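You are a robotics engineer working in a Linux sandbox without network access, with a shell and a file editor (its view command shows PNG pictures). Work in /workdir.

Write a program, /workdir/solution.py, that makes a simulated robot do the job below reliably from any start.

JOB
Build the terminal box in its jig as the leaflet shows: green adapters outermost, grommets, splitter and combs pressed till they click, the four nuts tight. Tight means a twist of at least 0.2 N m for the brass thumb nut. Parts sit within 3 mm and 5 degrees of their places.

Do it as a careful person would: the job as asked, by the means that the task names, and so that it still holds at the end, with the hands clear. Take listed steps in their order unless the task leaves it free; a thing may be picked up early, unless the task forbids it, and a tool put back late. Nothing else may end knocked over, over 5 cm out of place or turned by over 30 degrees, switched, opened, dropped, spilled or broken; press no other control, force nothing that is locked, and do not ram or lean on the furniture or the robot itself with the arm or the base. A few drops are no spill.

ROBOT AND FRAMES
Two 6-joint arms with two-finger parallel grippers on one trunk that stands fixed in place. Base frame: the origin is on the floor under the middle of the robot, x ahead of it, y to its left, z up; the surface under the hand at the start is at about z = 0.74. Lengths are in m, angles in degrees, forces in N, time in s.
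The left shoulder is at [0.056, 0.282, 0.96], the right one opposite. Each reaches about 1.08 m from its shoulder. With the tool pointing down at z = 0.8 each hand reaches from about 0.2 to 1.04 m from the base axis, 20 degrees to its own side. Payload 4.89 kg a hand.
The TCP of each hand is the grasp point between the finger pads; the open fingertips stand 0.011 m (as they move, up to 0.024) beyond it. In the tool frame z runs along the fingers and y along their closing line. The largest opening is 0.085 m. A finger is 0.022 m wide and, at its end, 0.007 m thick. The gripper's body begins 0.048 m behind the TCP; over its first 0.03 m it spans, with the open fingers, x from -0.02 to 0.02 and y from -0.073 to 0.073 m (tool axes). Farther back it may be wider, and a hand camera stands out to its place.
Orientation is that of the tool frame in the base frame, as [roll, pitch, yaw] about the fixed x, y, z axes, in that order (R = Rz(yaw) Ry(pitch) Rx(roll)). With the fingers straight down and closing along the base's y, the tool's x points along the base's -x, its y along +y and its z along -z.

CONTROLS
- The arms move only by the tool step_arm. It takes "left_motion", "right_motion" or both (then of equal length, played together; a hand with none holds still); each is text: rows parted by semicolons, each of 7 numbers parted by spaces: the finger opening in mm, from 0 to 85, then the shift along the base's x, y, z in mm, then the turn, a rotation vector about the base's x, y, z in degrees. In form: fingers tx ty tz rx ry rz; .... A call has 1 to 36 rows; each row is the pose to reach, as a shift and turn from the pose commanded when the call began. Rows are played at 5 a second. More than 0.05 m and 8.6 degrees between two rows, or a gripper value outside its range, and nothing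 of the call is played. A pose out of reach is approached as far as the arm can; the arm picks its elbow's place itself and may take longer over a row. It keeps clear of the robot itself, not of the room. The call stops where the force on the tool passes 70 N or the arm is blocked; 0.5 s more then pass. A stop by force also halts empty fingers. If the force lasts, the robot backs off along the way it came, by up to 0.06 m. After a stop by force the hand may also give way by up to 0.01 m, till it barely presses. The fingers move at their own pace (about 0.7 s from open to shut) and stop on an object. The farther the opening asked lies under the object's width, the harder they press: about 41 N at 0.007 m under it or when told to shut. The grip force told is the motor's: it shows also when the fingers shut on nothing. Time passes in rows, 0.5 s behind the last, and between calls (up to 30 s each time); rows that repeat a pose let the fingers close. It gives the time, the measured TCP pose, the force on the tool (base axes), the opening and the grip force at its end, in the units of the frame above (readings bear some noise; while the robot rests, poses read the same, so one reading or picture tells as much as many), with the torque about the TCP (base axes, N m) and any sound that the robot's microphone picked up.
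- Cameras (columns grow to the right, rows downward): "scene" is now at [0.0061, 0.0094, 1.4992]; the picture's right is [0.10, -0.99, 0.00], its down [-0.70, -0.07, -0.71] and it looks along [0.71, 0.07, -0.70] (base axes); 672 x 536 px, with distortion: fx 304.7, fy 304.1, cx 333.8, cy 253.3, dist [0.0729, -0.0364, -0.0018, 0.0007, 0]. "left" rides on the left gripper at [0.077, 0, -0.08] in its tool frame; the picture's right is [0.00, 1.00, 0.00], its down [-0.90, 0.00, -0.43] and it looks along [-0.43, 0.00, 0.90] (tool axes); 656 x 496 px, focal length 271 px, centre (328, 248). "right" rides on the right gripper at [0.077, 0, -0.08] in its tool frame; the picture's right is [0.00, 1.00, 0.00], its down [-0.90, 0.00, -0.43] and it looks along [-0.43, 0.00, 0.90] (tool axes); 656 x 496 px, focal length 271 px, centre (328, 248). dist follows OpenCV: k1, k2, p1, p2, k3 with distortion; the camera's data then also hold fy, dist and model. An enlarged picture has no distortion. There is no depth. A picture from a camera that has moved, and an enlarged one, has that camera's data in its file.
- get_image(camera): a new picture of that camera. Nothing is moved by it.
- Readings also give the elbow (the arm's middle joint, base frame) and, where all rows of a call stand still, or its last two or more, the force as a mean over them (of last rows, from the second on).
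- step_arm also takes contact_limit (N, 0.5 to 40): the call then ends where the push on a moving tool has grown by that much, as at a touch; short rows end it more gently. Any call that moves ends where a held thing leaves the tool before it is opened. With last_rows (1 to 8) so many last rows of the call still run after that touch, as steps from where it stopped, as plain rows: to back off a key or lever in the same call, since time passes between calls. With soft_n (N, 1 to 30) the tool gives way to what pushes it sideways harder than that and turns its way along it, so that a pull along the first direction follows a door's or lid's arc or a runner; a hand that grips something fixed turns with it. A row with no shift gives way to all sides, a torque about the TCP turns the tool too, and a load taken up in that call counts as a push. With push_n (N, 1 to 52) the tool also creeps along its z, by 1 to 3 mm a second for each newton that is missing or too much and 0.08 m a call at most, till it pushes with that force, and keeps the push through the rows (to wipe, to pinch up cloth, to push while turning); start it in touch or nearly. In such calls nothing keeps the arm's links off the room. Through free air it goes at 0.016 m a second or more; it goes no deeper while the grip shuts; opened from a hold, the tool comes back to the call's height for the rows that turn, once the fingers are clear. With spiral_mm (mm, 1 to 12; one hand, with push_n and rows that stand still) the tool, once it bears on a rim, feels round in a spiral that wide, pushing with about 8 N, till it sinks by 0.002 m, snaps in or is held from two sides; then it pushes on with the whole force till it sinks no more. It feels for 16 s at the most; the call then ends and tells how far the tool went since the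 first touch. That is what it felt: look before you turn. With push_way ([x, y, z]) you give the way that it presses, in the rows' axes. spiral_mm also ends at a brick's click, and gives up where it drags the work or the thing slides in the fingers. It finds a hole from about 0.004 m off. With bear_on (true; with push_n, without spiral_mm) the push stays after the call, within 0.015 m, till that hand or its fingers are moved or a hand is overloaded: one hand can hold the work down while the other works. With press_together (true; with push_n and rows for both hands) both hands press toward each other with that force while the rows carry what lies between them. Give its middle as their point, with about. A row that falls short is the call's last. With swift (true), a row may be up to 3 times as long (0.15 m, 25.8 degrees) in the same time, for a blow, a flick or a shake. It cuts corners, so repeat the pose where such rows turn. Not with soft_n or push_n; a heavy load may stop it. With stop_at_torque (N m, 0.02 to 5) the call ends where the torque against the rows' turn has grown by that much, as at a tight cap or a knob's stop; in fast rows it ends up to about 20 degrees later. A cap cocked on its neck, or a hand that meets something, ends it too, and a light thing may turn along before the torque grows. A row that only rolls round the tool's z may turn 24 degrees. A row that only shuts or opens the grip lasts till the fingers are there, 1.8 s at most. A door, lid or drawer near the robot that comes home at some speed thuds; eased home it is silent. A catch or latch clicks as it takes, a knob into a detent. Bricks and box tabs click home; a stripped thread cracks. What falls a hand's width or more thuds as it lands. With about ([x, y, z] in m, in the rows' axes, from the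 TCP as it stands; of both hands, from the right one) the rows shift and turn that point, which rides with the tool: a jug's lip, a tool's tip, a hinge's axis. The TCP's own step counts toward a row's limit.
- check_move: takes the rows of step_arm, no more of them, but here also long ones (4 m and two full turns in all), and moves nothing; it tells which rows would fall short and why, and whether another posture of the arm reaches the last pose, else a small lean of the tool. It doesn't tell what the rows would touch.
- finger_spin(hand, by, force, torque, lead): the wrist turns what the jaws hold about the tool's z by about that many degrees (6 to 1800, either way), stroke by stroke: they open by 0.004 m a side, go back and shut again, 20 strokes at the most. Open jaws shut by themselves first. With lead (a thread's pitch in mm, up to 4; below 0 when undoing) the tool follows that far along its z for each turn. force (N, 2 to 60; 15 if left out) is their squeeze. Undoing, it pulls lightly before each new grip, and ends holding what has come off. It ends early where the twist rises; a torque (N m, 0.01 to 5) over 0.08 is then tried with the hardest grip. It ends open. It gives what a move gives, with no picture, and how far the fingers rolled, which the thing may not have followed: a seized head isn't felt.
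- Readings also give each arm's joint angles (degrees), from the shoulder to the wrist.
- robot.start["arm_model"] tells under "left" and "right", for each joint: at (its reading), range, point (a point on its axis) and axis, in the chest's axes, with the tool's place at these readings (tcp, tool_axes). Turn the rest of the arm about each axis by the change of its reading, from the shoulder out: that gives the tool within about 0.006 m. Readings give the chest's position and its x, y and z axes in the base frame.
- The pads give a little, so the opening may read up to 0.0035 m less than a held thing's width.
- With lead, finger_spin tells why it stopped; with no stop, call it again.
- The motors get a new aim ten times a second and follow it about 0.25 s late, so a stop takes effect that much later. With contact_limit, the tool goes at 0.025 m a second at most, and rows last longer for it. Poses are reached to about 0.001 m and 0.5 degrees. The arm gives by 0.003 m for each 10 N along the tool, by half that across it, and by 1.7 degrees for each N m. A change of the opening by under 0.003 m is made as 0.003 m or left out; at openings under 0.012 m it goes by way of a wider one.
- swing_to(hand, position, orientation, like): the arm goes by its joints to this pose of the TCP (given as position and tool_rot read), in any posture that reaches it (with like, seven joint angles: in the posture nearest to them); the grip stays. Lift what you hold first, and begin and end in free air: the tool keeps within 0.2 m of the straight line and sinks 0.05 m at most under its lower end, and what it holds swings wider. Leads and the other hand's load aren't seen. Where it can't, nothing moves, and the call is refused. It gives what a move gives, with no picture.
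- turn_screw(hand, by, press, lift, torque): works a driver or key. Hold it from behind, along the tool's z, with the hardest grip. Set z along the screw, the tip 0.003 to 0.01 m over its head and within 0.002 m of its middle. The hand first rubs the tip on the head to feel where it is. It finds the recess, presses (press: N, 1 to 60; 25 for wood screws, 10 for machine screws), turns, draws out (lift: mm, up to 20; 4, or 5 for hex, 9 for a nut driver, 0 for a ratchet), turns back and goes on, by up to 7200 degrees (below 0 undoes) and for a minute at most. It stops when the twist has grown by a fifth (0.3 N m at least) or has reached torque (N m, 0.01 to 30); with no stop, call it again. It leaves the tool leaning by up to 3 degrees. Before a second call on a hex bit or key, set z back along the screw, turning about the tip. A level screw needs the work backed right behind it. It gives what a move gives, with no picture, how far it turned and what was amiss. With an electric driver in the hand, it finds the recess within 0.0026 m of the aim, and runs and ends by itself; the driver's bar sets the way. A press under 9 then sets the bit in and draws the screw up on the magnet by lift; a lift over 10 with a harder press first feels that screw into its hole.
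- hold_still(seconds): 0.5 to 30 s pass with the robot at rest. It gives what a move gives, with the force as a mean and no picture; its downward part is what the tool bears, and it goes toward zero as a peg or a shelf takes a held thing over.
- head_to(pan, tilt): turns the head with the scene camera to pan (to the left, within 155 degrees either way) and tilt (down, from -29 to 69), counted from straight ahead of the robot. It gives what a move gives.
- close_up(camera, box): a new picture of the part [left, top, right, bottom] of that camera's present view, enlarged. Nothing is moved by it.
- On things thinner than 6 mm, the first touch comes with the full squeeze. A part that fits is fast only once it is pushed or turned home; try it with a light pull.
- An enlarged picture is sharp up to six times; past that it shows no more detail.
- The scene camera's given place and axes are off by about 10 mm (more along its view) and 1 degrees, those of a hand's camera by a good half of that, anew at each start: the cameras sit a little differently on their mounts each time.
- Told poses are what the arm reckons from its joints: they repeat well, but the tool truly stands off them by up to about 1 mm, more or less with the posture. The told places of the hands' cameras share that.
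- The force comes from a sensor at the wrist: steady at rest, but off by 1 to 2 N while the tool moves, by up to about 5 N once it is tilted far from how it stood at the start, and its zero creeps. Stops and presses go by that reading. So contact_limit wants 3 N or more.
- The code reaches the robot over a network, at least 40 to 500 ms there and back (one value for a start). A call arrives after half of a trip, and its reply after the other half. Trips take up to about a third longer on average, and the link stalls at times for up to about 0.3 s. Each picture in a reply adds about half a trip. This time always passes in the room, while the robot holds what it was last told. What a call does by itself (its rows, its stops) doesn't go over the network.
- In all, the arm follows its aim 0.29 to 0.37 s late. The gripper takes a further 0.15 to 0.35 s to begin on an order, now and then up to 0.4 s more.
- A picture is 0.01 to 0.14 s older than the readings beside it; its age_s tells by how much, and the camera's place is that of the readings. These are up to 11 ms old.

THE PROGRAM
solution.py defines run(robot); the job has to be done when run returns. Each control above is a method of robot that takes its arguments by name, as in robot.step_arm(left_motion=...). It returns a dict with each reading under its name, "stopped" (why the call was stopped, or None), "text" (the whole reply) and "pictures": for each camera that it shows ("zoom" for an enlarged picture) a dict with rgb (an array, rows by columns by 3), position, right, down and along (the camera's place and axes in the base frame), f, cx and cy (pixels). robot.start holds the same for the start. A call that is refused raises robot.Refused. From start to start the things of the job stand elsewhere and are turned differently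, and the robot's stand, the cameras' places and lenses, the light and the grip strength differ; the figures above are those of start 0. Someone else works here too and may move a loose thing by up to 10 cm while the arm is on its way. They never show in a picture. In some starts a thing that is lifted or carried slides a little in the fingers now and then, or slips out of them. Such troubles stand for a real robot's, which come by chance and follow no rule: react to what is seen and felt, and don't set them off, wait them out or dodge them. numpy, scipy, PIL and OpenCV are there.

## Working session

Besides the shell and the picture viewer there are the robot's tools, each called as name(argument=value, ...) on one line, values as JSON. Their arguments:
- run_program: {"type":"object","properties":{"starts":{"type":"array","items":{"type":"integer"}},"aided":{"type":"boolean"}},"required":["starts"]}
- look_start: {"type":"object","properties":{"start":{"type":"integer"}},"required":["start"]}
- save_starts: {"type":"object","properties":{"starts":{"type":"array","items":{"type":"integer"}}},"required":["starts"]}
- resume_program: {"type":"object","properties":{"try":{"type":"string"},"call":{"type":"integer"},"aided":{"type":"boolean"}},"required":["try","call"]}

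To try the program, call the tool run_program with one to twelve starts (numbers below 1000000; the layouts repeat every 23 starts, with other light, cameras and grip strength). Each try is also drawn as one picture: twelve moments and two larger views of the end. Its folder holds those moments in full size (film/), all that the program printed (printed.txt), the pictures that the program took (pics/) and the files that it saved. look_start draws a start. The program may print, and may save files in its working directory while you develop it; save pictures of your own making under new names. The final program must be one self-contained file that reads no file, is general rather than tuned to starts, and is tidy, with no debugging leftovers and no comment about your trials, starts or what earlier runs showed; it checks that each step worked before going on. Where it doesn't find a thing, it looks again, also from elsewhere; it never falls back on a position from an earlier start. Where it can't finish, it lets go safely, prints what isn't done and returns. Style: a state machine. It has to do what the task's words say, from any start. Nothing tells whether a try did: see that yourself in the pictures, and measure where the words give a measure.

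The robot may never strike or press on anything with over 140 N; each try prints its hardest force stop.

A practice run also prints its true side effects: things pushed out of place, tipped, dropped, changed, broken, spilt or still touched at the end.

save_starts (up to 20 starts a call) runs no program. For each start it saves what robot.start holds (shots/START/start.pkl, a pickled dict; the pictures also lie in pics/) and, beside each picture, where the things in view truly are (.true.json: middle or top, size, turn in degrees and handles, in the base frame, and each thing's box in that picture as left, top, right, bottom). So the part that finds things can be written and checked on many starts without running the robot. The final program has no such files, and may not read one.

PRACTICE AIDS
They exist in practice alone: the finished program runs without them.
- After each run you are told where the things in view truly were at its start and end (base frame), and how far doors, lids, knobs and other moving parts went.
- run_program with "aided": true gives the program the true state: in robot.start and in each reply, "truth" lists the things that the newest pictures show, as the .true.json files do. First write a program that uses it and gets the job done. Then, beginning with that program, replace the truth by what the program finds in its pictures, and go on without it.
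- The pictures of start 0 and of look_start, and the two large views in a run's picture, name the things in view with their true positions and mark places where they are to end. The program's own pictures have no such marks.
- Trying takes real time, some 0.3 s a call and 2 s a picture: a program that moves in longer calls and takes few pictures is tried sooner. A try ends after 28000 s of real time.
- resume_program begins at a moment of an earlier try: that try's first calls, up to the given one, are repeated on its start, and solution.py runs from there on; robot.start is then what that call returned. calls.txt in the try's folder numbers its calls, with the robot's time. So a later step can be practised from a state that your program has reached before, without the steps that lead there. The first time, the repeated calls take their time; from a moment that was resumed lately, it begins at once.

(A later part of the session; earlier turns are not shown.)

```bash
cd /workdir && sed -n 420,430p src/50_job.py; cat src/10_geometry.py src/15_models.py src/17_kinds.py
```

```text
        self.go(arm.home)
        return State.END


def run(robot):
    Job(robot).run()
# ---------------------------------------------------------------------------------------------------------------------
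# Poses and solid models
# ---------------------------------------------------------------------------------------------------------------------

MM = 0.001
UP = np.array([0.0, 0.0, 1.0])


def shift(x=0.0, y=0.0, z=0.0):
    pose = np.eye(4)
    pose[:3, 3] = x, y, z
    return pose


def turn(axis, degrees):
    c, s = math.cos(math.radians(degrees)), math.sin(math.radians(degrees))
    i, j = {"x": (1, 2), "y": (2, 0), "z": (0, 1)}[axis]
    pose = np.eye(4)
    pose[i, i], pose[i, j], pose[j, i], pose[j, j] = c, -s, s, c
    return pose


def inverse(pose):
    back = np.eye(4)
    back[:3, :3] = pose[:3, :3].T
    back[:3, 3] = -back[:3, :3] @ pose[:3, 3]
    return back


def nudge(six):
    """The pose of a shift in mm and a rotation vector in degrees."""
    pose = shift(*(np.asarray(six[:3]) * MM))
    pose[:3, :3] = cv2.Rodrigues(np.radians(np.asarray(six[3:], float)))[0]
    return pose


def about(point, pose):
    """The same turn and shift, made about a point."""
    return shift(*point) @ pose @ shift(*-np.asarray(point))


def difference(pose, base):
    """The six numbers that nudge base into pose, in base's own axes."""
    step = inverse(base) @ pose
    return np.r_[step[:3, 3] / MM, Rotation.from_matrix(step[:3, :3]).as_rotvec(degrees=True)]


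def carry(pose, points):
    return np.asarray(points) @ pose[:3, :3].T + pose[:3, 3]


def unit(vector):
    return vector / max(np.linalg.norm(vector), 1e-12)


def heading(pose):
    return math.degrees(math.atan2(pose[1, 0], pose[0, 0]))


def tilt(pose):
    return math.degrees(math.atan2(math.hypot(pose[0, 2], pose[1, 2]), pose[2, 2]))


def wrap(degrees, period=360.0):
    return (degrees + period / 2) % period - period / 2


def ring(radius, count=24, x=0.0, y=0.0):
    angles = np.arange(count) * 2 * math.pi / count
    return np.c_[x + radius * np.cos(angles), y + radius * np.sin(angles)]


def outline(length, width, radius=0.0, x=0.0, y=0.0):
    """A rectangle, with rounded corners if a radius is given."""
    points = []
    for quarter, (sx, sy) in enumerate([(1, 1), (-1, 1), (-1, -1), (1, -1)]):
        angles = (quarter + np.linspace(0, 1, 5 if radius else 1)) * math.pi / 2
        points.append(np.c_[x + sx * (length / 2 - radius) + radius * np.cos(angles),
                            y + sy * (width / 2 - radius) + radius * np.sin(angles)])
    return np.vstack(points)


def level(polygon, z):
    return np.c_[polygon, np.full(len(polygon), float(z))]


def prism(polygon, low, high):
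    return np.vstack([level(polygon, low), level(polygon, high)])


def block(x0, x1, y0, y1, z0, z1, top=0.0, foot=0.0):
    """The corners of a box whose upper and lower edges may be bevelled."""
    return np.vstack([level(outline(abs(x1 - x0) - 2 * inset, abs(y1 - y0) - 2 * inset, 0, (x0 + x1) / 2, (y0 + y1) / 2), z)
                      for inset, z in {(foot, z0), (0, z0 + foot), (0, z1 - top), (top, z1)}])


def rod(radius, z0, z1, top=0.0, foot=0.0, x=0.0, y=0.0):
    """The corners of an upright cylinder whose upper and lower edges may be bevelled."""
    return np.vstack([level(ring(radius - inset, 24, x, y), z)
                      for inset, z in {(foot, z0), (0, z0 + foot), (0, z1 - top), (top, z1)}])


class Shape:
    """Convex solids and closed lines drawn on their faces, given in mm; kept in metres as points along their edges."""

    def __init__(self, solids, lines=(), spacing=1.5):
        self.solids = [corners * MM for corners in solids]
        self.corners = np.vstack(self.solids)
        self.low, self.high = self.corners.min(0), self.corners.max(0)
        self.middle, self.radius = (self.low + self.high) / 2, np.linalg.norm(self.high - self.low) / 2
        self.spacing = spacing * MM
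        edges, planes = [], []
        for number, corners in enumerate(solids):
            hull = ConvexHull(corners * MM)
            planes.append(np.unique(hull.equations.round(7), axis=0))
            for face, neighbours in enumerate(hull.neighbors):
                for far, other in enumerate(neighbours):
                    one, two = hull.equations[face, :3], hull.equations[other, :3]
                    if face < other and one @ two < 0.9999:
                        a, b = hull.points[np.delete(hull.simplices[face], far)]
                        edges.append((a, b, one, two, one @ two < 0.8, number))
        for line in lines:
            normal = unit(np.cross(line, np.roll(line, -1, axis=0)).sum(0))
            edges += [(a * MM, b * MM, normal, normal, True, -1) for a, b in zip(line, np.roll(line, -1, axis=0))]
        self.planes = np.vstack(planes)
        self.first_plane = np.cumsum([0] + [len(p) for p in planes[:-1]])
        rows = []
        for index, (a, b, one, two, crease, number) in enumerate(edges):
            length = np.linalg.norm(b - a)
            count = max(1, round(length / self.spacing))
            rows += [np.r_[a + (b - a) * (k + 0.5) / count, (b - a) / length, one, two, crease, number,
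                           length / count / self.spacing, index] for k in range(count)]
        rows = np.array(rows)
        own = rows[:, 13:14] == np.arange(len(solids))
        rows = rows[(rows[:, 13] < 0) | np.all((self.gaps(rows[:, :3]) > 2e-5) | own, axis=1)]
        self.points, self.tangents, self.one, self.two = (rows[:, k:k + 3] for k in (0, 3, 6, 9))
        self.crease, self.share, self.edge = rows[:, 12] > 0, rows[:, 14], rows[:, 15].astype(int)

    def gaps(self, points):
        """How far each point lies outside each solid."""
        return np.maximum.reduceat(points @ self.planes[:, :3].T + self.planes[:, 3], self.first_plane, axis=1)

    def meets(self, eye, points):
        """The share of the way from the eye to each point at which this shape is met; 1 where it isn't."""
        normals, offsets = self.planes[:, :3], self.planes[:, 3] + 5e-5
        at_eye = normals @ eye + offsets
        rise = points @ normals.T + offsets - at_eye
        where = -at_eye / np.where(np.abs(rise) < 1e-12, 1e-12, rise)
        enters = np.maximum(np.maximum.reduceat(np.where(rise < -1e-12, where, 0.0), self.first_plane, axis=1), 0.0)
        leaves = np.minimum.reduceat(np.where(rise < -1e-12, 1.0, where), self.first_plane, axis=1)
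        return np.where(enters < np.minimum(leaves, 1.0), enters, 1.0).min(1)

    def hides(self, eye, points):
        return self.meets(eye, points) < 1.0

    def facing(self, eye):
        """The numbers of the edge points that show from the eye, and which of them lie on an outline."""
        toward = eye - self.points
        one, two = (self.one * toward).sum(1) > 0, (self.two * toward).sum(1) > 0
        chosen = np.flatnonzero((one != two) | (one & two & self.crease))
        chosen = chosen[~self.hides(eye, self.points[chosen])]
        return chosen, (one != two)[chosen]


def clearance(shape, pose, obstacles, enough=0.03):
    """The gap between a shape and the nearest of the obstacles, each a (shape, pose), if less than enough."""
    least = enough
    for other, other_pose in obstacles:
        step = inverse(other_pose) @ pose
        if np.linalg.norm(carry(step, shape.middle) - other.middle) < shape.radius + other.radius + least:
            for one, two, between in ((shape, other, step), (other, shape, inverse(step))):
                points = carry(between, one.points)
                points = points[np.all((points > two.low - least) & (points < two.high + least), axis=1)]
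                least = min(least, two.gaps(points).min()) if len(points) else least
    return least


def lowest(shape, pose):
    return carry(pose, shape.corners)[:, 2].min()


# ---------------------------------------------------------------------------------------------------------------------
# The housing, the parts and the hand (mm). The housing's x points to its adapter end, its y to its back.
# ---------------------------------------------------------------------------------------------------------------------

TABLE = 0.74
BOTH = (-1, 1)
STUDS = [(x, y) for x, y in ((-70, -80), (70, 80), (70, -80), (-70, 80))]


def housing_shape(spacing):
    rim = outline(208, 138, 6)
    solids = [prism(np.vstack([rim[s * rim[:, 1] > 0], [[-104, 60 * s], [104, 60 * s]]]), 0, 42) for s in BOTH]
    solids += [block(95, 104, -60, 60, 0, 42), block(-104, -95, -60, 60, 0, 18), block(-95, 95, -60, 60, 0, 4)]
    solids += [block(-104, -95, a, b, 18, 42) for a, b in ((-60, -39), (-17, 17), (39, 60))]
    solids += [block(-95, 95, 60 * s, 63 * s, 41, 46, 0.8) for s in BOTH] + [block(95, 98, -60, 60, 41, 46, 0.8)]
    solids += [block(-98, -95, a, b, 41, 46, 0.8) for a, b in ((-60, -43), (-13, 13), (43, 60))]
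    solids += [rod(3, 10, 48, 1, 0, x, -13) for x in (-58, 34)] + [block(x - 8, x + 8, -38, 12, 2, 12, 1) for x in (-58, 34)]
    solids += [block(-63, 3, 29, 47, 3, 27), rod(12.6, 3, 21, 0, 0, 26, 39)]
    solids += [block(x, x + 4.1, y + 5.4 * s, y + 9.5 * s, 3, 30) for x in (60, 67.9) for y in (-45, -15, 15, 45) for s in BOTH]
    solids += [block(60, 72, a, b, 3, 30) for a, b in ((-60, -54.5), (-35.5, -24.5), (-5.5, 5.5), (24.5, 35.5), (54.5, 60))]
    solids += [rod(3, 40, 67, 1, 0, x, y) for x, y in STUDS]
    solids += [block(x - 11, x + 11, y - 11, y + 11, 0, 42, 2) for x, y in STUDS]
    return Shape(solids, [level(outline(60.6, 12.6, 0, -30, 38), 26), level(ring(9.6, 24, 26, 39), 21)], spacing)


def plate(length, width, height):
    return prism(outline(length, width, 6), 0, height)


def cassette_shape():
    end = outline(112, 56, 6)
    solids = [prism(np.vstack([end[s * end[:, 0] > 0], [[40 * s, -28], [40 * s, 28]]]), 0, 12) for s in BOTH]
    solids += [block(-40, 40, 25 * s, 28 * s, 0, 12) for s in BOTH]
    solids += [block(-40, 40, -25, 25, 0, 2), block(-22.4, 22.4, -13.4, 13.4, 1, 5.2)]
    return Shape(solids, [level(ring(3.6, 16, 46 * s), 12) for s in BOTH])


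def gasket_shape():
    rim = outline(208, 138, 6)
    solids = [prism(np.vstack([rim[s * rim[:, 1] > 0], [[-104, 63.5 * s], [104, 63.5 * s]]]), 0, 7.7) for s in BOTH]
    return Shape(solids + [block(98.5 * s, 104 * s, -63.5, 63.5, 0, 7.7) for s in BOTH], spacing=3.0)


def cover_shape():
    solids = [plate(208, 138, 8), block(-33, 33, -7, 7, 5, 26, 3)]
    solids += [block(x - 11, x + 11, y * 60 / 80, y * 91 / 80, 0, 8) for x, y in STUDS]
    return Shape(solids, [level(ring(3.65, 16, x, y), 8) for x, y in STUDS], 3.0)


HOUSING, ROUGH_HOUSING = housing_shape(2.0), housing_shape(9.0)
JIG = Shape([block(105 * sx, 120 * sx, 44 * sy, 85 * sy, 0, 14) for sx in BOTH for sy in BOTH]
            + [block(82 * sx, 105 * sx, 70 * sy, 85 * sy, 0, 14) for sx in BOTH for sy in BOTH], spacing=20)
ADAPTER = Shape([block(-13.7, 13.7, -5, 5, 0, 26, 1.2, 1.2), block(-1.5, 1.5, -9, 9, 0, 26, 1, 1)], spacing=0.8)
GROMMET = Shape([block(a, b, -half, half, 0, 23.55, 0, 1.25) for a, b, half in ((-9, -4.85, 14), (-4.85, 4.85, 10.6), (4.85, 9, 14))],
                spacing=0.8)
CAPSULE = Shape([rod(9, 0, 38, 1.2, 1.2)], spacing=1.0)
SPLITTER = Shape([block(-30, 30, -6, 6, 0, 20.9, 0, 1.1)], [np.array([[x, -6, z] for x, z in outline(40, 10, 0, 0, 14)])], 1.0)
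CASSETTE = cassette_shape()
COMB = Shape([block(-19.9, 19.9, -11, 11, 0, 7.2, 0, 0.9), block(-19.5, 19.5, -9.85, 9.85, 6, 8)], spacing=1.0)
LID = Shape([plate(112, 56, 8)], [level(ring(3.6, 16, 46 * s), 8) for s in BOTH])
GASKET = gasket_shape()
COVER = cover_shape()
NUT = Shape([rod(12.4, 6, 15, 0.85), rod(7.2, 0, 7)], [level(ring(3.3, 16), 15)], 1.0)


def fingertip(opening):
    """How far the fingertips stand beyond the TCP."""
    return math.sqrt(57.5 ** 2 - (opening / 2 - 5.5) ** 2) - 33.2


def pads(opening):
    tip = fingertip(opening)
    side = np.vstack([outline(22, 9, 4.4, 0, tip - 4.5), [[-11, tip - 37.5], [11, tip - 37.5]]])
    return [np.array([[x, s * (opening / 2 + y), z] for x, z in side for y in (0, 6.4)]) for s in BOTH]


@functools.lru_cache(maxsize=None)
def finger_shape(opening):
    """The fingers in the tool's frame, at an opening in whole mm."""
    tip, half, solids = fingertip(opening), opening / 2, pads(opening)
    for s in BOTH:
        solids.append(np.array([[x, s * y, z] for x in (-7, 7) for y, z in (
            (half + 3, tip - 2), (half + 8, tip - 2), (half + 13.5, tip - 9), (half + 13.5, tip - 38), (half + 3, tip - 38))]))
        solids.append(np.array([[x, s * y, z] for x in (-14, 14) for y, z in (
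            (half, tip - 38), (half + 15, tip - 35), (half + 32, tip - 56), (max(half + 32, 62), -85), (10, -85))]))
    return Shape(solids, spacing=10)


@functools.lru_cache(maxsize=None)
def hand_shape(opening):
    """The fingers with the gripper's body and its camera."""
    body = [block(-42, 42, -46, 46, -260, -96), block(-32, 32, -46, 46, -96, -58), block(-20, 20, -30, 30, -60, -46),
            block(-61, -30, -29, 29, -129, -80)]
    camera = np.array([[x, y, z] for y in (-28, 28) for x, z in ((60, -88), (92, -77), (108, -110), (84, -129), (30, -129), (30, -100))])
    return Shape([solid / MM for solid in finger_shape(opening).solids] + body + [camera], spacing=3.0)


def resting(shape, turns):
    """The pose in which a shape, turned so, lies on the ground with its middle over the origin."""
    pose = functools.reduce(np.matmul, [turn(*one) for one in turns], np.eye(4))
    x, y, _ = carry(pose, shape.middle)
    return shift(-x, -y, -lowest(shape, pose)) @ pose


# Where an upright part can be gripped: the fingertips' middle, the heading of the closing line, and the width.
Pinch = namedtuple("Pinch", "x y z heading width")


class Kind:
    """A sort of part, with the most that each tint may cover of it.

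    Its rests are the ways it can lie: the first is the usual one, the others follow a fall and may show other tints.
    Where its seat leaves no room for a deep grip, it is let go so many mm above the seat.
    """

    def __init__(self, name, shape, tints, pinches, rests=([],), underside=None, above=0.0, weight=0.5, marks=""):
        self.name, self.shape, self.tints, self.pinches = name, shape, tints, [Pinch(*one) for one in pinches]
        self.rests, self.underside, self.above = [resting(shape, turns) for turns in rests], underside or tints, above * MM
        self.weight, self.round, self.reversible = weight, "round" in marks, "reversible" in marks
        self.yaws = range(0, 360, 30) if self.round else (0,) if "labelled" in marks else (0, 180)

    def disorder(self, pose):
        """The number of quarter turns by which this pose is off upright."""
        quarters = round(tilt(pose) / 90)
        return quarters % 2 if self.reversible else quarters

    def apart(self, one, two):
        """The angle between two poses, or stacks of them, as far as the part's symmetry lets it show."""
        x, _, z = np.moveaxis((one[..., :3, :3] * two[..., :3, :3]).sum(-2), -1, 0)
        x = 1.0 if self.round else np.abs(x) if len(self.yaws) > 1 else x
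        return np.degrees(np.arccos(np.clip(np.minimum(x, np.abs(z) if self.reversible else z), -1, 1)))


class Thing:
    """A loose part. Its rivals are other poses that look much the same from afar; a propped one isn't flat on the table."""

    def __init__(self, kind, pose, score=1.0, propped=False):
        self.kind, self.pose, self.score, self.propped, self.rivals = kind, pose, score, propped, []

    @property
    def middle(self):
        return carry(self.pose, self.kind.shape.middle)

    @property
    def askew(self):
        """Whether it lies on no face of its own."""
        upward = np.abs(self.pose[2, :3])
        return self.propped or (0.14 < upward[2] < 0.99 if self.kind.round else upward.max() < 0.99)

    @property
    def upright(self):
        return tilt(self.pose) < 10 and not self.propped


FLAT, OVER, SIDE, BACK, END = [], [("x", 180)], [("x", 90)], [("x", -90)], [("y", 90)]
ADAPTER_PINCHES = [(0, 0, 8, 0, 27.4), (0, 0, 3, 90, 18)]
ADAPTER_RESTS = [FLAT, [("y", 19.5)] + SIDE, END]
CASSETTE_PINCHES = [(0, 0, 3, 90, 56)] + [(x, 0, 4.5, 90, 56) for x in (23, -23)] + [(x, 0, 2, 90, 56) for x in (38, -38)]
GASKET_PINCHES = [(x * s, y * s, 2.4, 90 * (y > 60), 5.5) for x, y in ((0, 66.25), (45, 66.25), (-45, 66.25), (101.25, 0)) for s in BOTH]
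KINDS = {kind.name: kind for kind in [
    Kind("grommet", GROMMET, dict(dark=1, pale=0.4), [(0, 0, 6, 0, 18), (0, 0, 3, 90, 28)], [END, FLAT, SIDE, OVER]),
    Kind("green adapter", ADAPTER, dict(green=1, dark=0.4, pale=0.2), ADAPTER_PINCHES, ADAPTER_RESTS, marks="reversible"),
    Kind("blue adapter", ADAPTER, dict(blue=1, dark=0.4), ADAPTER_PINCHES, ADAPTER_RESTS, marks="reversible"),
    Kind("capsule", CAPSULE, dict(orange=1, red=0.6, yellow=0.7, pale=0.3), [(0, 0, 20, 0, 18)], [FLAT, SIDE], marks="round reversible"),
    Kind("splitter", SPLITTER, dict(pale=1, dark=0.6), [(0, 0, 9, 0, 60), (0, 0, 3, 90, 12)], [BACK, FLAT, SIDE, OVER], marks="labelled"),
    Kind("white cassette", CASSETTE, dict(pale=1, dark=0.1), CASSETTE_PINCHES, [FLAT, OVER, END]),
    Kind("yellow cassette", CASSETTE, dict(yellow=1, pale=0.2), CASSETTE_PINCHES, [FLAT, OVER, END]),
    Kind("comb", COMB, dict(pale=1, dark=0.45), [(0, 0, 1.8, 90, 22), (0, 0, 1.8, 0, 40)], [FLAT, OVER, SIDE, END],
         underside=dict(dark=1, pale=0.2), above=2),
    Kind("lid", LID, dict(red=1, pale=0.2), [(x, 0, 1.5, 90, 56) for x in (0, 20, -20, 38, -38)], marks="reversible"),
    Kind("gasket", GASKET, dict(red=1, orange=1, pale=0.6, dark=0.2), GASKET_PINCHES, above=2, marks="reversible"),
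    Kind("cover", COVER, dict(pale=1, dark=0.1), [(0, 0, 10, 90, 14)], weight=2.3),
    Kind("nut", NUT, dict(yellow=1, pale=0.85, dark=0.15), [(0, 0, 4, 0, 24.6)], [FLAT, OVER, SIDE, [("x", 49)]], marks="round"),
]}

# The leaflet's steps: the part, its seat in the housing, the height at which it first meets the housing, and what follows.
Step = namedtuple("Step", "kind seat entry finish")
STEPS = [Step(KINDS[name], shift(x * MM, y * MM, z * MM), entry * MM, finish) for name, x, y, z, entry, finish in [
    ("grommet", -99.5, -28, 18, 46, "press"), ("grommet", -99.5, 28, 18, 46, "press"),
    ("green adapter", 66, -45, 14, 30, None), ("blue adapter", 66, -15, 14, 30, None),
    ("blue adapter", 66, 15, 14, 30, None), ("green adapter", 66, 45, 14, 30, None),
    ("capsule", 26, 39, 4, 21, None), ("splitter", -30, 38, 20, 27, "press"),
    ("white cassette", -12, -13, 12, 48, None), ("comb", -12, -13, 14, 17.2, "press"),
    ("yellow cassette", -12, -13, 24, 48, None), ("comb", -12, -13, 26, 29.2, "press"),
    ("lid", -12, -13, 36, 48, None), ("gasket", 0, 0, 42, 46, None), ("cover", 0, 0, 50, 67, None),
    *[("nut", x, y, 58, 67, "thread") for x, y in STUDS]]]
```

```bash
cd /workdir && cat src/20_vision.py src/25_finding.py
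```

```text
# ---------------------------------------------------------------------------------------------------------------------
# Fitting models to the edges in pictures
# ---------------------------------------------------------------------------------------------------------------------

class Picture:
    """A picture with its lens, and the pose and opening of the hand that took it."""

    def __init__(self, data, tool, opening):
        self.rgb, self.tool, self.opening = data["rgb"], tool, opening
        self.focal, self.centre = data["f"], np.array([data["cx"], data["cy"]]) - 0.5
        self.size = np.array(self.rgb.shape[1::-1])

    def smooth(self):
        return cv2.GaussianBlur(np.sqrt(self.rgb.astype(np.float32) + 4) * 16, (0, 0), 0.8)

    def pixels(self, points):
        """Where points given in the camera's frame appear."""
        return points[..., :2] / np.maximum(points[..., 2:], 1e-3) * self.focal + self.centre

    def rays(self, pixels):
        return np.c_[(np.asarray(pixels, float) - self.centre) / self.focal, np.ones(len(pixels))]

    def shows(self, pixels, border=3):
        return np.all((pixels > border) & (pixels < self.size - 1 - border), axis=-1)

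    def steps(self, pixels, normals, reach):
        """The strength of the colour step at half-pixel offsets along each normal."""
        offsets = np.arange(-2 * reach - 1, 2 * reach + 2) / 2
        profile = 0.0
        for aside in (-1.5, 0.0, 1.5):
            middle = pixels + aside * normals[:, ::-1] * [1, -1]
            spots = (middle[:, None] + offsets[:, None] * normals[:, None]).astype(np.float32)
            profile = profile + cv2.remap(self.smooth, spots, None, cv2.INTER_CUBIC, borderMode=cv2.BORDER_REPLICATE) / 3
        return offsets[1:-1], np.linalg.norm(profile[:, 2:] - profile[:, :-2], axis=2) / math.sqrt(3)


class Sight:
    """One shape in one picture. pose(x) is its pose in the camera's frame; screens are (shape, pose) that may hide it."""

    def __init__(self, picture, shape, pose, screens=()):
        self.picture, self.shape, self.pose, self.screens = picture, shape, pose, screens

    def choose(self, x):
        pose = self.pose(x)
        chosen, outer = self.shape.facing(inverse(pose)[:3, 3])
        seen = carry(pose, self.shape.points[chosen])
        keep = self.picture.shows(self.picture.pixels(seen)) & (seen[:, 2] > 0.02)
        for screen, screen_pose in self.screens:
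            back = inverse(screen_pose)
            keep[keep] = ~screen.hides(back[:3, 3], carry(back, seen[keep]))
        self.chosen, self.outer = chosen[keep], outer[keep]

    def project(self, x):
        return self.picture.pixels(carry(self.pose(x), self.shape.points[self.chosen]))

    def measure(self, x, reach_mm):
        """Per edge point: pixel, normal, offset to the likeliest edge in pixels, its clarity, and pixels per mm."""
        pose, picture = self.pose(x), self.picture
        seen = carry(pose, self.shape.points[self.chosen])
        pixels = picture.pixels(seen)
        along = picture.pixels(seen + self.shape.tangents[self.chosen] @ pose[:3, :3].T * MM) - pixels
        scale = picture.focal * MM / seen[:, 2]
        length = np.linalg.norm(along, axis=1) + 1e-9
        normals = along[:, ::-1] * [1, -1] / length[:, None]
        reach = np.maximum(reach_mm * scale, 1.5)
        offsets, strength = picture.steps(pixels, normals, int(np.clip(1.5 * np.median(reach), 3, 60)))
        before, here, after = strength[:, :-2], strength[:, 1:-1], strength[:, 2:]
        clarity = here ** 2 / (here ** 2 + 4.0 ** 2)
        score = ((here > before) & (here >= after)) * clarity * here ** 0.5
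        best = np.argmax(score * np.exp(-(offsets[1:-1] / reach[:, None]) ** 2), axis=1)
        rows = np.arange(len(best))
        before, here, after = before[rows, best], here[rows, best], after[rows, best]
        offset = offsets[1:-1][best] + 0.25 * np.clip((after - before) / (2 * here - before - after + 1e-6), -1, 1)
        weight = self.shape.share[self.chosen] * np.minimum(1.0, length / scale)
        return pixels, normals, offset, clarity[rows, best] * (score[rows, best] > 0), weight, scale


Fit = namedtuple("Fit", "x support supports seen evidence")


def fit(sights, spread, reaches=(4, 2, 1, 0.5), start=None):
    """Finds the numbers x, each expected within its spread of zero, that lay the shapes' edges on the pictures' edges.

    support is the share of the visible edges that were found, supports that in each sight, and seen their length in mm.
    evidence weighs one reading of a picture against another: edges found closely, less those that should have shown.
    """
    spread = np.asarray(spread, float)
    free = np.flatnonzero(spread > 0)
    x = np.zeros(len(spread)) if start is None else np.array(start, float)
    prior = np.diag(spread[free] ** -2.0)
    found, total, evidence = np.zeros((3, len(sights)))
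    for reach, first in itertools.product(reaches, (True, False, False)):
        normal, pull = prior.copy(), -prior @ x[free]
        for number, sight in enumerate(sights):
            if first:
                sight.choose(x)
            found[number] = total[number] = evidence[number] = 0.0
            if len(sight.chosen):
                pixels, normals, offset, clarity, weight, scale = sight.measure(x, reach)
                slopes = np.array([((sight.project(x + 0.01 * np.eye(len(x))[k]) - pixels) * normals).sum(1) / 0.01
                                   for k in free]).T
                weight = weight * sight.shape.spacing / MM
                noise = np.hypot(0.5, 0.2 * scale)
                trust = weight * clarity / noise ** 2 / 4 / (1 + (offset / np.maximum(0.4 * reach * scale, 0.5)) ** 2)
                normal += slopes.T @ (slopes * trust[:, None])
                pull += slopes.T @ (trust * offset)
                found[number] = weight @ (clarity * np.exp(-(offset / np.maximum(0.45 * scale, 1.1)) ** 2))
                total[number] = weight.sum()
                close = clarity * np.exp(-(offset / np.maximum(0.25 * scale, 1.1)) ** 2)
                evidence[number] = weight @ (close - (1 - close) * np.where(sight.outer, 1.0, 0.3))
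        x[free] += np.linalg.solve(normal, pull)
    return Fit(x, found.sum() / (total.sum() + 1e-9), found / (total + 1e-9), total.sum(), evidence.sum())




# ---------------------------------------------------------------------------------------------------------------------
# Finding things by their tint and outline
# ---------------------------------------------------------------------------------------------------------------------

TINTS = ["table", "pale", "dark", "blue", "green", "yellow", "orange", "red"]
TABLE_CHROMA = np.array([-0.22, 0.19])


def colour_of(rgb):
    """Red against green, blue against green, and brightness, all as logarithms."""
    logs = np.log(np.asarray(rgb, np.float32) + 12)
    return np.stack([logs[..., 0] - logs[..., 1], logs[..., 2] - logs[..., 1], logs.mean(-1)], -1)


def table_colour(picture):
    colours = colour_of(picture.rgb[:picture.size[1] * 3 // 5]).reshape(-1, 3)
    return np.median(colours[(colours[:, 1] - colours[:, 0] > 0.25) & (colours[:, 1] > 0.06)], axis=0)


def tint_map(picture, table):
    """For each pixel, the number of its tint. The table's colour serves as the white balance."""
    colours = colour_of(cv2.GaussianBlur(picture.rgb, (0, 0), 0.7)) - table
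    chroma, light = colours[..., :2] + TABLE_CHROMA, colours[..., 2]
    strength = np.linalg.norm(chroma, axis=-1) / np.linalg.norm(TABLE_CHROMA)
    hue = np.degrees(np.arctan2(chroma[..., 1], chroma[..., 0]))
    bluish, greyish = (hue > 70) & (hue < 170), strength < 0.55
    rules = {"dark": (light < -0.45) & greyish | (light < -0.9) & (strength < 1.3), "pale": greyish,
             "blue": bluish & (strength > 1.55), "table": bluish, "green": np.abs(hue) > 125, "yellow": hue < -57, "orange": hue < -22}
    return np.select(list(rules.values()), [TINTS.index(name) for name in rules], TINTS.index("red"))


def silhouette(picture, shape, pose, window=None, scale=1.0):
    """The pixels that a shape covers, within a window (left, top, width, height) of the picture shrunk by scale."""
    left, top, width, height = window or (0, 0, *picture.size)
    mask = np.zeros((round(height * scale), round(width * scale)), np.uint8)
    for solid in shape.solids:
        seen = carry(pose, solid)
        if seen[:, 2].max() > 0.02:
            pixels = (picture.pixels(np.maximum(seen, [-9, -9, 0.01])) - (left, top) + 0.5) * scale - 0.5
            cv2.fillConvexPoly(mask, cv2.convexHull(np.round(pixels * 8).astype(np.int32)), 1, shift=3)
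    return mask > 0


def grown(mask, pixels):
    disc = cv2.getStructuringElement(cv2.MORPH_ELLIPSE, (2 * abs(round(pixels)) + 1,) * 2)
    return (cv2.dilate if pixels > 0 else cv2.erode)(mask.astype(np.uint8), disc) > 0


def middle_of(mask):
    return np.argwhere(mask).mean(0)[::-1]


def on_plane(picture, camera, pixels, height):
    """The points at this height that show at these pixels."""
    rays = picture.rays(pixels) @ camera[:3, :3].T
    return camera[:3, 3] + rays * ((height - camera[2, 3]) / np.minimum(rays[:, 2:], -0.05))


def filled(mask):
    hull = np.zeros(mask.shape, np.uint8)
    if mask.any():
        cv2.fillConvexPoly(hull, cv2.convexHull(cv2.findNonZero(mask.astype(np.uint8))), 1)
    return hull > 0


class Patch:
    """A connected piece of a picture that isn't table, cut out with some margin and shrunk to a handy size."""

    def __init__(self, picture, camera, mask, hidden):
        left, top, width, height = cv2.boundingRect(mask.astype(np.uint8))
        pad = max(width, height) // 2 + 3
        self.picture, self.camera, self.back = picture, camera, inverse(camera)
        self.window = (left - pad, top - pad, width + 2 * pad, height + 2 * pad)
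        self.scale = min(2.0, 130 / max(self.window[2:]))
        self.mask, self.open = self.cut(mask), self.cut(~hidden)
        self.hull = filled(self.mask) & self.open
        self.pixel, self.whole = middle_of(mask), (grown(mask, 2) & hidden).sum() < 0.15 * (grown(mask, 2) & ~mask).sum()

    def cut(self, mask):
        left, top, width, height = self.window
        edge = (self.scale - 1) / 2
        warp = np.array([[self.scale, 0, edge - left * self.scale], [0, self.scale, edge - top * self.scale]])
        return cv2.warpAffine(mask.astype(np.float32), warp, (round(width * self.scale), round(height * self.scale))) > 0.5

    def drawn(self, shape, pose, hulls=False):
        """How well the shape at this pose covers the patch, or the one's hull the other's, and where it would show."""
        whole = silhouette(self.picture, shape, self.back @ pose, self.window, self.scale)
        shown, mask = whole & self.open, self.mask
        in_sight = shown.sum() / max(whole.sum(), 1)
        if hulls:
            shown, mask = filled(shown) & self.open, self.hull
        return (shown & mask).sum() / max((shown | mask).sum(), 1) * in_sight ** 0.35, shown

    def match(self, shape, rest, yaw, floor):
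        """The overlap of the hulls and the pose of the shape, lying so, when its middle is put on the patch's."""
        height = floor + carry(rest, shape.corners)[:, 2].max() / 2
        aim = self.pixel
        for _ in range(4):
            x, y, _ = on_plane(self.picture, self.camera, [aim], height)[0]
            pose = shift(x, y, floor) @ turn("z", yaw) @ rest
            overlap, shown = self.drawn(shape, pose, hulls=True)
            if not shown.any() or not self.hull.any():
                break
            aim = aim + (middle_of(self.hull) - middle_of(shown)) / self.scale
        return overlap, pose

    def best_match(self, shape, rest, floor, yaws):
        _, pose = max((self.match(shape, rest, yaw, floor) for yaw in yaws), key=lambda one: one[0])
        for size, hulls in ((4, True), (4, True), (2, True), (2, False), (1, False)):
            best = self.drawn(shape, pose, hulls)[0]
            for axis, sign in itertools.product((0, 1, 5) if len(yaws) > 1 else (0, 1), BOTH):
                place = shift(*(pose @ inverse(rest))[:3, 3])
                other = place @ nudge(np.eye(6)[axis] * sign * size) @ inverse(place) @ pose
                overlap = self.drawn(shape, other, hulls)[0]
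                if overlap > best:
                    best, pose = overlap, other
        return best, pose


class Overview:
    """A picture sorted into table, patches on it, and what lies beyond it or behind the screens."""

    def __init__(self, picture, camera, table, screens):
        self.picture, self.camera, self.tints = picture, camera, tint_map(picture, table)
        self.per_mm = picture.focal * MM / (camera[2, 3] - TABLE)
        _, labels, stats, _ = cv2.connectedComponentsWithStats(grown(self.tints == 0, -2).astype(np.uint8))
        large = np.flatnonzero(stats[1:, 4] > 0.15 * stats[1:, 4].max(initial=0)) + 1
        beyond = np.ones(self.tints.shape, np.uint8)
        self.rim = np.zeros((0, 2))
        if len(large):
            self.rim = cv2.convexHull(cv2.findNonZero(np.isin(labels, large).astype(np.uint8)))[:, 0]
            cv2.fillConvexPoly(beyond, self.rim, 0)
        self.hidden = beyond > 0
        self.hidden[[0, -1]] = self.hidden[:, [0, -1]] = True
        for shape, pose in screens:
            self.hidden |= grown(silhouette(picture, shape, pose), 1 + 2 * self.per_mm)

    def patches(self, narrowest=0.0):
        """Each patch, without its pieces that are narrower than so many mm, and the share of each tint in it."""
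        mask = grown(grown((self.tints > 0) & ~self.hidden, 1 + self.per_mm / 2), -1 - self.per_mm / 2) & ~self.hidden
        if narrowest:
            mask &= grown(grown(mask, -narrowest * self.per_mm / 2), (narrowest / 2 + 15) * self.per_mm)
        count, labels, stats, _ = cv2.connectedComponentsWithStats(mask.astype(np.uint8))
        for label in range(1, count):
            if stats[label, 4] > 60 * self.per_mm ** 2:
                piece = labels == label
                core = grown(piece, -1) if grown(piece, -1).sum() > 0.3 * piece.sum() else piece
                shares = np.bincount(self.tints[core], minlength=len(TINTS))[1:]
                yield Patch(self.picture, self.camera, piece, self.hidden), dict(zip(TINTS[1:], shares / max(shares.sum(), 1)))

    def things(self, kinds, known, any_rest):
        """The best reading of each patch as a known thing or a part of these kinds, and whether it shows whole.

        The first of the kinds is being worked with, and so the likeliest to lie in an unusual way.
        """
        for patch, shares in self.patches():
            def tinted(kind, pose):
                usual = abs(pose[2, :3] @ kind.rests[0][2, :3] - 1) < 0.1
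                return sum(min(shares[name], most) for name, most in (kind.tints if usual else kind.underside).items())

            readings = [Thing(thing.kind, thing.pose, 1.05 * patch.drawn(thing.kind.shape, thing.pose)[0] * tinted(thing.kind, thing.pose))
                        for thing in known if thing.kind in kinds and not thing.propped]
            for kind in kinds:
                for rest in kind.rests if any_rest else kind.rests[:1]:
                    if tinted(kind, rest) > 0.4 and patch.match(kind.shape, rest, 0, TABLE)[0] > 0.2:
                        yaws = [0] if kind.round and abs(rest[2, 2]) > 0.9 else range(0, 360 if kind.round else 180, 12)
                        overlap, pose = patch.best_match(kind.shape, rest, TABLE, yaws)
                        likely = 1.0 if rest is kind.rests[0] else 0.97 if kind is kinds[0] else 0.8
                        readings.append(Thing(kind, pose, overlap * tinted(kind, rest) * likely))
            best = max(readings, key=lambda thing: thing.score, default=None)
            if best:
                best.rivals = [one.pose for one in readings if one is not best and one.kind is best.kind and one.score > 0.8 * best.score]
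                yield best, patch.whole

    def foot_points(self, housing):
        """Points behind the housing, in its frame, where the bare table ends at something wide and pale."""
        x, y = np.meshgrid(np.arange(-0.4, 0.4, 0.01), np.arange(0.17, 0.37, 0.002), indexing="ij")
        pixels = self.picture.pixels(carry(inverse(self.camera) @ housing, np.stack([x, y, 0 * x], -1)))
        columns, rows = np.clip(pixels.round().astype(int), 0, self.picture.size - 1).transpose(2, 0, 1)
        tints = np.where(self.hidden[rows, columns], -1, self.tints[rows, columns])
        runs = np.lib.stride_tricks.sliding_window_view(tints, 18, axis=1)
        ends = np.all(runs[..., :3] == 0, -1) & np.all(runs[..., 3:] > 0, -1) & ((runs == 1).sum(-1) > 6)
        return np.c_[x[:, 3:-14][ends], y[:, 3:-14][ends]]

    def is_gone(self, thing):
        """Whether bare table shows where the thing should be."""
        covered = silhouette(self.picture, thing.kind.shape, inverse(self.camera) @ thing.pose)
        shown = covered & ~self.hidden
        return shown.sum() > max(0.5 * covered.sum(), 20) and (self.tints[shown] == 0).mean() > 0.8
```

```bash
cd /workdir && cat src/30_arm.py src/45_measuring.py
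```

```text
# ---------------------------------------------------------------------------------------------------------------------
# The arms
# ---------------------------------------------------------------------------------------------------------------------

DOWN = np.diag([-1.0, 1.0, -1.0, 1.0])
MOUNT = shift(0.077, 0, -0.08) @ turn("y", -25.5) @ turn("z", 90)
CARRY_HEIGHT = 0.085
FULL_STRETCH = 0.814
Posture = namedtuple("Posture", "stretch roll joints")


class Mishap(Exception):
    """A step didn't go as it should."""


def tool_pose(position, yaw=0.0, lean=(0.0, 0.0)):
    """The tool pointing down, turned by yaw and then tipped by a level rotation vector, both in degrees."""
    return shift(*position) @ nudge([0, 0, 0, *lean, 0]) @ turn("z", yaw) @ DOWN


def yaw_and_lean(pose):
    axis = np.cross(-UP, pose[:3, 2])
    lean = unit(axis[:2]) * tilt(pose @ DOWN)
    return heading(nudge([0, 0, 0, *-lean, 0]) @ pose @ DOWN), lean


def raised(pose, height):
    return shift(0, 0, height) @ pose


def backed(tool, height):
    """The tool drawn back to so much higher, by the steepest way that keeps its pads in their planes."""
    way = UP - tool[:3, 1] * tool[2, 1]
    return shift(*way * height / way[2]) @ tool


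class Link:
    """Passes calls on to the robot, and keeps its newest readings and what it has heard."""

    def __init__(self, robot):
        self.robot, self.readings, self.heard = robot, robot.start, ""

    def call(self, control, **arguments):
        try:
            reply = getattr(self.robot, control)(**arguments)
        except self.robot.Refused as refusal:
            raise Mishap(f"{control} was refused: {refusal}") from refusal
        if "left_position" in reply:
            self.readings = reply
            self.heard += str(reply.get("heard", ""))
        return reply


class Arm:
    """An arm with its hand and camera. Its load is the thing that it holds, with its pose in the tool's frame."""

    def __init__(self, link, side):
        self.link, self.side = link, side
        self.outward = 1 if side == "left" else -1
        self.shoulder = np.array([0.06, 0.42 * self.outward, 0.96])
        self.home = tool_pose([0.55, 0.5 * self.outward, 1.05])
        self.mount, self.lens, self.table_colour, self.asked, self.load = MOUNT, None, None, 85.0, None

    def reading(self, name):
        return self.link.readings[f"{self.side}_{name}"]

    @property
    def tool(self):
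        pose = shift(*self.reading("position"))
        pose[:3, :3] = Rotation.from_euler("xyz", self.reading("tool_rot"), degrees=True).as_matrix()
        return pose

    @property
    def opening(self):
        return self.reading("opening") / MM

    @property
    def empty(self):
        return self.opening < self.asked + 2.5

    def posture(self, pose):
        """How far the elbow is stretched and the wrist rolled at this pose, and where the wrist's joints are."""
        (xx, yx, zx, px), (xy, yy, zy, py), (xz, yz, zz, pz) = pose[:3].tolist()
        wrist = np.array([px - 0.242 * zx, py - 0.242 * zy, pz - 0.242 * zz])
        x, y = wrist[0] - self.shoulder[0], wrist[1] - self.shoulder[1]
        angle = math.atan2(y, x) + self.outward * math.asin(min(1.0, 0.134 / math.hypot(x, y)))
        c, s = math.cos(angle), math.sin(angle)
        ahead = np.array([-zz * c, -zz * s, zx * c + zy * s]) / math.hypot(zz, zx * c + zy * s)
        bend = wrist - 0.1 * ahead
        forearm = bend + 0.134 * self.outward * np.array([-s, c, 0.0])
        roll = math.degrees(math.atan2(ahead @ (yx, yy, yz), -ahead @ (xx, xy, xz)))
        return Posture(math.dist(forearm, self.shoulder), roll, (wrist, bend, forearm))

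    def reaches(self, pose):
        posture = self.posture(pose)
        return 0.3 < posture.stretch < FULL_STRETCH - 0.002 and abs(posture.roll) < 168

    def eased(self, pose):
        """The pose, leaning outward by as much as the arm needs to reach it."""
        x, y = unit((pose[:3, 3] - self.shoulder)[:2])
        for _ in range(60):
            if self.posture(pose).stretch > FULL_STRETCH:
                pose = about(pose[:3, 3], nudge([0, 0, 0, 0.2 * y, -0.2 * x, 0])) @ pose
        return pose

    def play(self, poses, **options):
        """Plays the poses as rows. They count from the measured pose, which takes out the arm's standing error."""
        start = self.tool
        rows = []
        for pose in poses:
            rotation = Rotation.from_matrix(pose[:3, :3] @ start[:3, :3].T).as_rotvec(degrees=True)
            rows.append(" ".join(f"{value:.3f}" for value in (self.asked, *(pose[:3, 3] - start[:3, 3]) / MM, *rotation)))
        return self.link.call("step_arm", **{f"{self.side}_motion": "; ".join(rows)}, **options)

    def line(self, start, end, stride):
        """Poses from start to end, at most a stride apart, along which the wrist rolls within its range."""
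        (yaw0, lean0), (yaw1, lean1) = yaw_and_lean(start), yaw_and_lean(end)
        rolled = self.posture(start).roll - self.posture(end).roll
        swing = rolled + wrap(yaw1 - yaw0 - rolled)
        way = end[:3, 3] - start[:3, 3]
        count = math.ceil(max(np.linalg.norm(way) / stride, (abs(swing) + np.linalg.norm(lean1 - lean0)) / 7.0, 0.1))
        return [tool_pose(start[:3, 3] + way * k / count, yaw0 + swing * k / count, lean0 + (lean1 - lean0) * k / count)
                for k in range(1, count + 1)]

    def move(self, *stations, stride=0.035):
        """Goes through free air by way of the stations, and checks that it has come to the last."""
        poses = []
        for station in stations:
            poses += self.line(poses[-1] if poses else self.tool, station, stride)
        poses = [self.eased(pose) for pose in poses + poses[-1:]]
        for first in range(0, len(poses), 36):
            self.play_freely(poses[first:first + 36])
        for allowed in (1.0, 3.0):
            error = difference(self.tool, poses[-1])
            if np.linalg.norm(error[:3]) < allowed and np.linalg.norm(error[3:]) < allowed / 2:
                return
            self.play_freely(self.line(self.tool, poses[-1], stride) + poses[-1:])
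        if np.linalg.norm(difference(self.tool, poses[-1])[:3]) > 3:
            raise Mishap(f"the {self.side} arm fell short")

    def play_freely(self, poses):
        self.check(self.play(poses))

    def check(self, reply, touch=False):
        if self.load and self.empty:
            raise Mishap(f"the {self.load.kind.name} has slipped out of the fingers")
        if reply["stopped"] and not touch:
            raise Mishap(f"the {self.side} arm was stopped: {reply['stopped']}")

    def fingers(self, opening):
        self.asked = float(np.clip(opening, 0, 85))
        self.play([self.tool] * 2)

    def release(self, opening):
        self.load = None
        self.fingers(opening)

    def corners(self, pose):
        """The corners of the hand and of its load, with the tool at this pose."""
        points = carry(pose, hand_shape(round(self.asked)).corners)
        return np.vstack([points, carry(pose @ self.load.pose, self.load.kind.shape.corners)]) if self.load else points

    def shortfall(self, pose):
        """By how much the hand or its load hangs too low to pass over everything on the table."""
        return max(0.0, TABLE + CARRY_HEIGHT - self.corners(pose)[:, 2].min())

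    def travel(self, goal, walls=()):
        """Rises clear of everything on the table, goes over to above the goal, off the walls, and comes down to it."""
        def high(pose):
            return raised(pose, self.shortfall(pose))

        def clear(pose):
            for shape, wall in walls:
                x, y, z = carry(inverse(wall), self.corners(pose)).T
                near = (np.abs(x) < shape.high[0] + 0.04) & (z < shape.high[2] + 0.02)
                pose = shift(*-wall[:3, 1] * np.max(y[near] + 0.015, initial=0.0)) @ pose
            return high(pose)

        start, end = high(self.tool), high(goal)
        self.move(start, *[clear(pose) for pose in self.line(start, end, 0.035)[:-1]], end, goal)

    def lower(self, goal, limit):
        """Goes slowly toward the goal till the push has grown by the limit; tells how far short of it the tool stands."""
        self.check(self.play(self.line(self.tool, raised(goal, -0.0005), 0.002), contact_limit=limit), touch=True)
        return self.tool[2, 3] - goal[2, 3]

    def push(self, force, seconds, way=(0.0, 0.0, 0.0), **options):
        """Presses with this force for so long, standing still or sliding along the way."""
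        poses = [shift(*np.multiply(way, share)) @ self.tool for share in np.linspace(0, 1, round(5 * seconds))]
        self.check(self.play(poses, push_n=force, **options), touch=True)

    def rise(self, height=None):
        """Goes straight up, by this height or else till it is clear, also from a pose in which it presses on something."""
        height = (height or self.shortfall(self.tool)) + 0.0005 * max(0.0, self.reading("force")[2])
        self.play_freely([self.eased(pose) for pose in self.line(self.tool, raised(self.tool, height), 0.008)])

    def viewpoint(self, point, distance, roll=0.0):
        """A pose from which the camera looks down on the point, leaning out only as far as the arm needs to."""
        away, roll = unit((point - self.shoulder)[:2]), np.clip(roll, -120, 120)
        for lean in range(0, 55, 5):
            pose = tool_pose([0, 0, 0], math.degrees(math.atan2(away[1], away[0])) - roll, (lean * away[1], -lean * away[0]))
            pose[:3, 3] = point - carry(pose, MOUNT[:3, 3] + distance * unit(np.array([-0.25, 0, 1])))
            if self.reaches(pose):
                return pose
        return None

    def look(self, point=None, radius=None):
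        """A picture; with a point and a radius, an enlarged one of the ball around that point."""
        if point is None:
            self.lens = Picture(self.link.call("get_image", camera=self.side)["pictures"][self.side], self.tool, self.opening)
            return self.lens
        seen, size = carry(inverse(self.tool @ self.mount), point), self.lens.size
        half = size * np.clip(self.lens.focal * radius * np.linalg.norm(seen) / seen[2] ** 2 / size[1], 1 / 12, 1 / 2)
        middle = np.clip(self.lens.pixels(seen), half, size - half)
        box = [round(value) for value in (*middle - half, *middle + half)]
        return Picture(self.link.call("close_up", camera=self.side, box=box)["pictures"]["zoom"], self.tool, self.opening)


# ---------------------------------------------------------------------------------------------------------------------
# Measuring the housing, the cameras and the parts
# ---------------------------------------------------------------------------------------------------------------------

HOUSING_OUTLINE = Shape([solid / MM for solid in HOUSING.solids[:8] + HOUSING.solids[-4:] + JIG.solids], spacing=50)


def world_sight(arm, picture, shape, pose, screens):
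    """A sight of a shape that the six numbers shift along the base's axes and turn about its own middle."""
    back, middle = inverse(picture.tool @ arm.mount), carry(pose, shape.middle)
    return Sight(picture, shape, lambda x: back @ about(middle, nudge(x)) @ pose, screens)


def moved(shape, pose, x):
    return about(carry(pose, shape.middle), nudge(x)) @ pose


def spot_housing(arm, picture):
    """The likeliest pose of the housing in a picture of the whole table, with the share of its edges that were found."""
    hand = [(finger_shape(round(picture.opening)), inverse(arm.mount))]
    overview, best = Overview(picture, picture.tool @ arm.mount, arm.table_colour, hand), (0.0, None)
    for patch, shares in overview.patches(narrowest=80):
        overlap, pose = patch.best_match(HOUSING_OUTLINE, np.eye(4), TABLE, range(0, 180, 10))
        for yaw in (0, 180) if overlap > 0.55 and shares["pale"] > 0.4 else ():
            guess = pose @ turn("z", yaw)
            found = fit([world_sight(arm, picture, HOUSING, guess, hand)], [10, 10, 6, 1, 1, 4], (12, 6, 3, 1.5))
            if found.support * overlap > best[0] and found.seen > 1000:
                pose_found = moved(HOUSING, guess, found.x)
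                best = (found.support * overlap, shift(*pose_found[:2, 3], TABLE) @ turn("z", heading(pose_found)))
    return best


def sight_housing(picture, guess, hand):
    """The housing's pose in the camera's frame, from one picture and many first guesses."""
    back = inverse(picture.tool @ MOUNT)
    rough, fine = [Sight(picture, shape, lambda x: back @ guess @ nudge(x), hand) for shape in (ROUGH_HOUSING, HOUSING)]
    spread = [15, 15, 15, 1, 1, 3]
    starts = [np.r_[offset, 0, 0, 0] for offset in itertools.product((-10, 0, 10), repeat=3)]
    fits = sorted((fit([rough], spread, (10, 5, 2.5), start) for start in starts), key=lambda one: -one.evidence)
    return fine.pose(max((fit([fine], spread, (3, 1.5, 0.7), one.x) for one in fits[:3]), key=lambda one: one.evidence).x)


def fit_mount(pictures, guess):
    """The camera's place on the hand and the housing's pose, from pictures of the housing that also show the fingers.

    Also tells whether the edges of both were found in all the pictures.
    """
    def housing_at(x):
        return shift(*guess[:2, 3], TABLE) @ turn("z", heading(guess)) @ nudge([*x[6:9], 0, 0, x[9]])

    def in_camera(tool, x):
        return inverse(tool @ MOUNT @ nudge(x[:6])) @ housing_at(x)

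    def misfit(x):
        return np.concatenate([x / spread] + [difference(in_camera(picture.tool, x), view) for picture, view in zip(pictures, views)])

    hand = [(finger_shape(round(pictures[0].opening)), inverse(MOUNT))]
    spread = np.array([5, 5, 9, 0.7, 0.7, 0.7, 10, 10, 0.5, 2])
    views = [sight_housing(picture, guess, hand) for picture in pictures]
    start = least_squares(misfit, np.zeros(10), loss="soft_l1").x
    fingers = Shape(pads(pictures[0].opening), spacing=1.0)
    sights = [Sight(picture, fingers, lambda x: inverse(MOUNT @ nudge(x[:6]))) for picture in pictures]
    sights += [Sight(picture, HOUSING, functools.partial(in_camera, picture.tool), hand) for picture in pictures]
    found = fit(sights, spread, (2, 1.5, 1, 0.5, 0.5), start)
    sure = found.supports[:len(pictures)].mean() > 0.53 and found.supports.min() > 0.38 and abs(found.x[8]) < 2.5
    return MOUNT @ nudge(found.x[:6]), housing_at(found.x), sure


def sights_of(bench, arm, thing, pictures):
    """A function that gives, for a pose of the thing, its sights in these pictures."""
    shape = thing.kind.shape
    others = [other for other in bench.loose
              if other is not thing and np.linalg.norm(other.middle - thing.middle) < other.kind.shape.radius + 0.1]
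    screens = [bench.screens(arm, picture, others) for picture in pictures]
    return lambda pose: [world_sight(arm, picture, shape, pose, hiding) for picture, hiding in zip(pictures, screens)]


def fit_loose(bench, arm, thing, pictures, guesses):
    """A thing's pose near one of the guesses, the share of its edges that were found, and its lead over other poses."""
    kind, sights, fits = thing.kind, sights_of(bench, arm, thing, pictures), []
    for guess in guesses:
        spread = [2, 2, 2, 3, 3, 3] if thing.propped else [4, 4, 0.3, 0, 0, 0 if kind.round and abs(guess[2, 2]) > 0.9 else 6]
        found = fit(sights(guess), spread, (3, 2, 1, 0.5) if len(guesses) > 1 or len(pictures) == 1 else (1.5, 1, 0.5))
        fits.append((found, moved(kind.shape, guess, found.x)))
    most = max(found.evidence for found, _ in fits)
    found, pose = next(one for one in fits if one[0].evidence > most - 5)
    rival = max((other.evidence for other, other_pose in fits if kind.apart(pose, other_pose) > 20), default=-math.inf)
    return pose, min(found.support, found.supports[-1]), found.evidence - rival


def likely_poses(thing):
    """The thing's pose and its rivals; those of a small thing also turned by quarters, which its outline hardly shows."""
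    turns = (0, 180, 90, 270) if thing.kind.shape.radius < 0.04 and not thing.propped else (0,)
    return [about(carry(pose, thing.kind.shape.middle), turn("z", angle)) @ pose for pose in [thing.pose, *thing.rivals] for angle in turns]


def fit_held(bench, arm, picture):
    """The pose of the arm's load in the tool's frame, and the share of its edges that were found.

    One picture tells little of depth, so the plainest reading that fits is taken: as gripped, slid down, or shifted anyhow.
    """
    held, shape = arm.load.pose, arm.load.kind.shape
    screens = [screen for screen in bench.screens(arm, picture) if screen[0] is not shape]
    sight = Sight(picture, shape, lambda x: inverse(arm.mount) @ nudge(x) @ held, screens)
    sag = 2.0 if shape.radius > 0.1 else 0.5
    firm = fit([sight], [0.7, 0.4, 0.1, sag, 0.3, 0.5], (1.5 * math.sqrt(2 * sag), 1, 0.5))
    slid = max((fit([sight], [0.1, 0.4, 5, sag, 0.3, 0.5], (3, 1.5, 1, 0.5), [0, 0, z, 0, 0, 0]) for z in (2, 6, 10)), key=lambda one: one.support)
    loose = fit([sight], [3, 0.5, 3, 2, 6, 1.5], (4, 2, 1, 0.5))
    enough = max(firm.support, slid.support, loose.support) - 0.12
    found = firm if abs(firm.x[0]) < 1.0 and firm.support > enough else slid if slid.support > enough else loose
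    return nudge(found.x) @ held, found.support


def fit_seated(bench, arm, pictures, shape, seat):
    """The pose of a part that should be in its seat, and the share of its edges that were found."""
    sights = [world_sight(arm, picture, shape, seat, bench.screens(arm, picture)) for picture in pictures]
    found = fit(sights, [0.5, 0.5, 3, 1, 1, 1], (3, 2, 1, 0.5))
    return moved(shape, seat, found.x), found.support


def fit_housing(bench, arm, picture):
    """The housing's pose as this arm sees it from here; where too little of it shows, the pose as it was known."""
    screens = [screen for screen in bench.screens(arm, picture) if screen[0] is not HOUSING]
    found = fit([world_sight(arm, picture, HOUSING, bench.housing, screens)], [0.7, 0.7, 0.5, 0, 0, 0.1], (1.5, 1, 0.5))
    return moved(HOUSING, bench.housing, found.x) if found.support > 0.3 and found.seen > 300 else bench.housing
```

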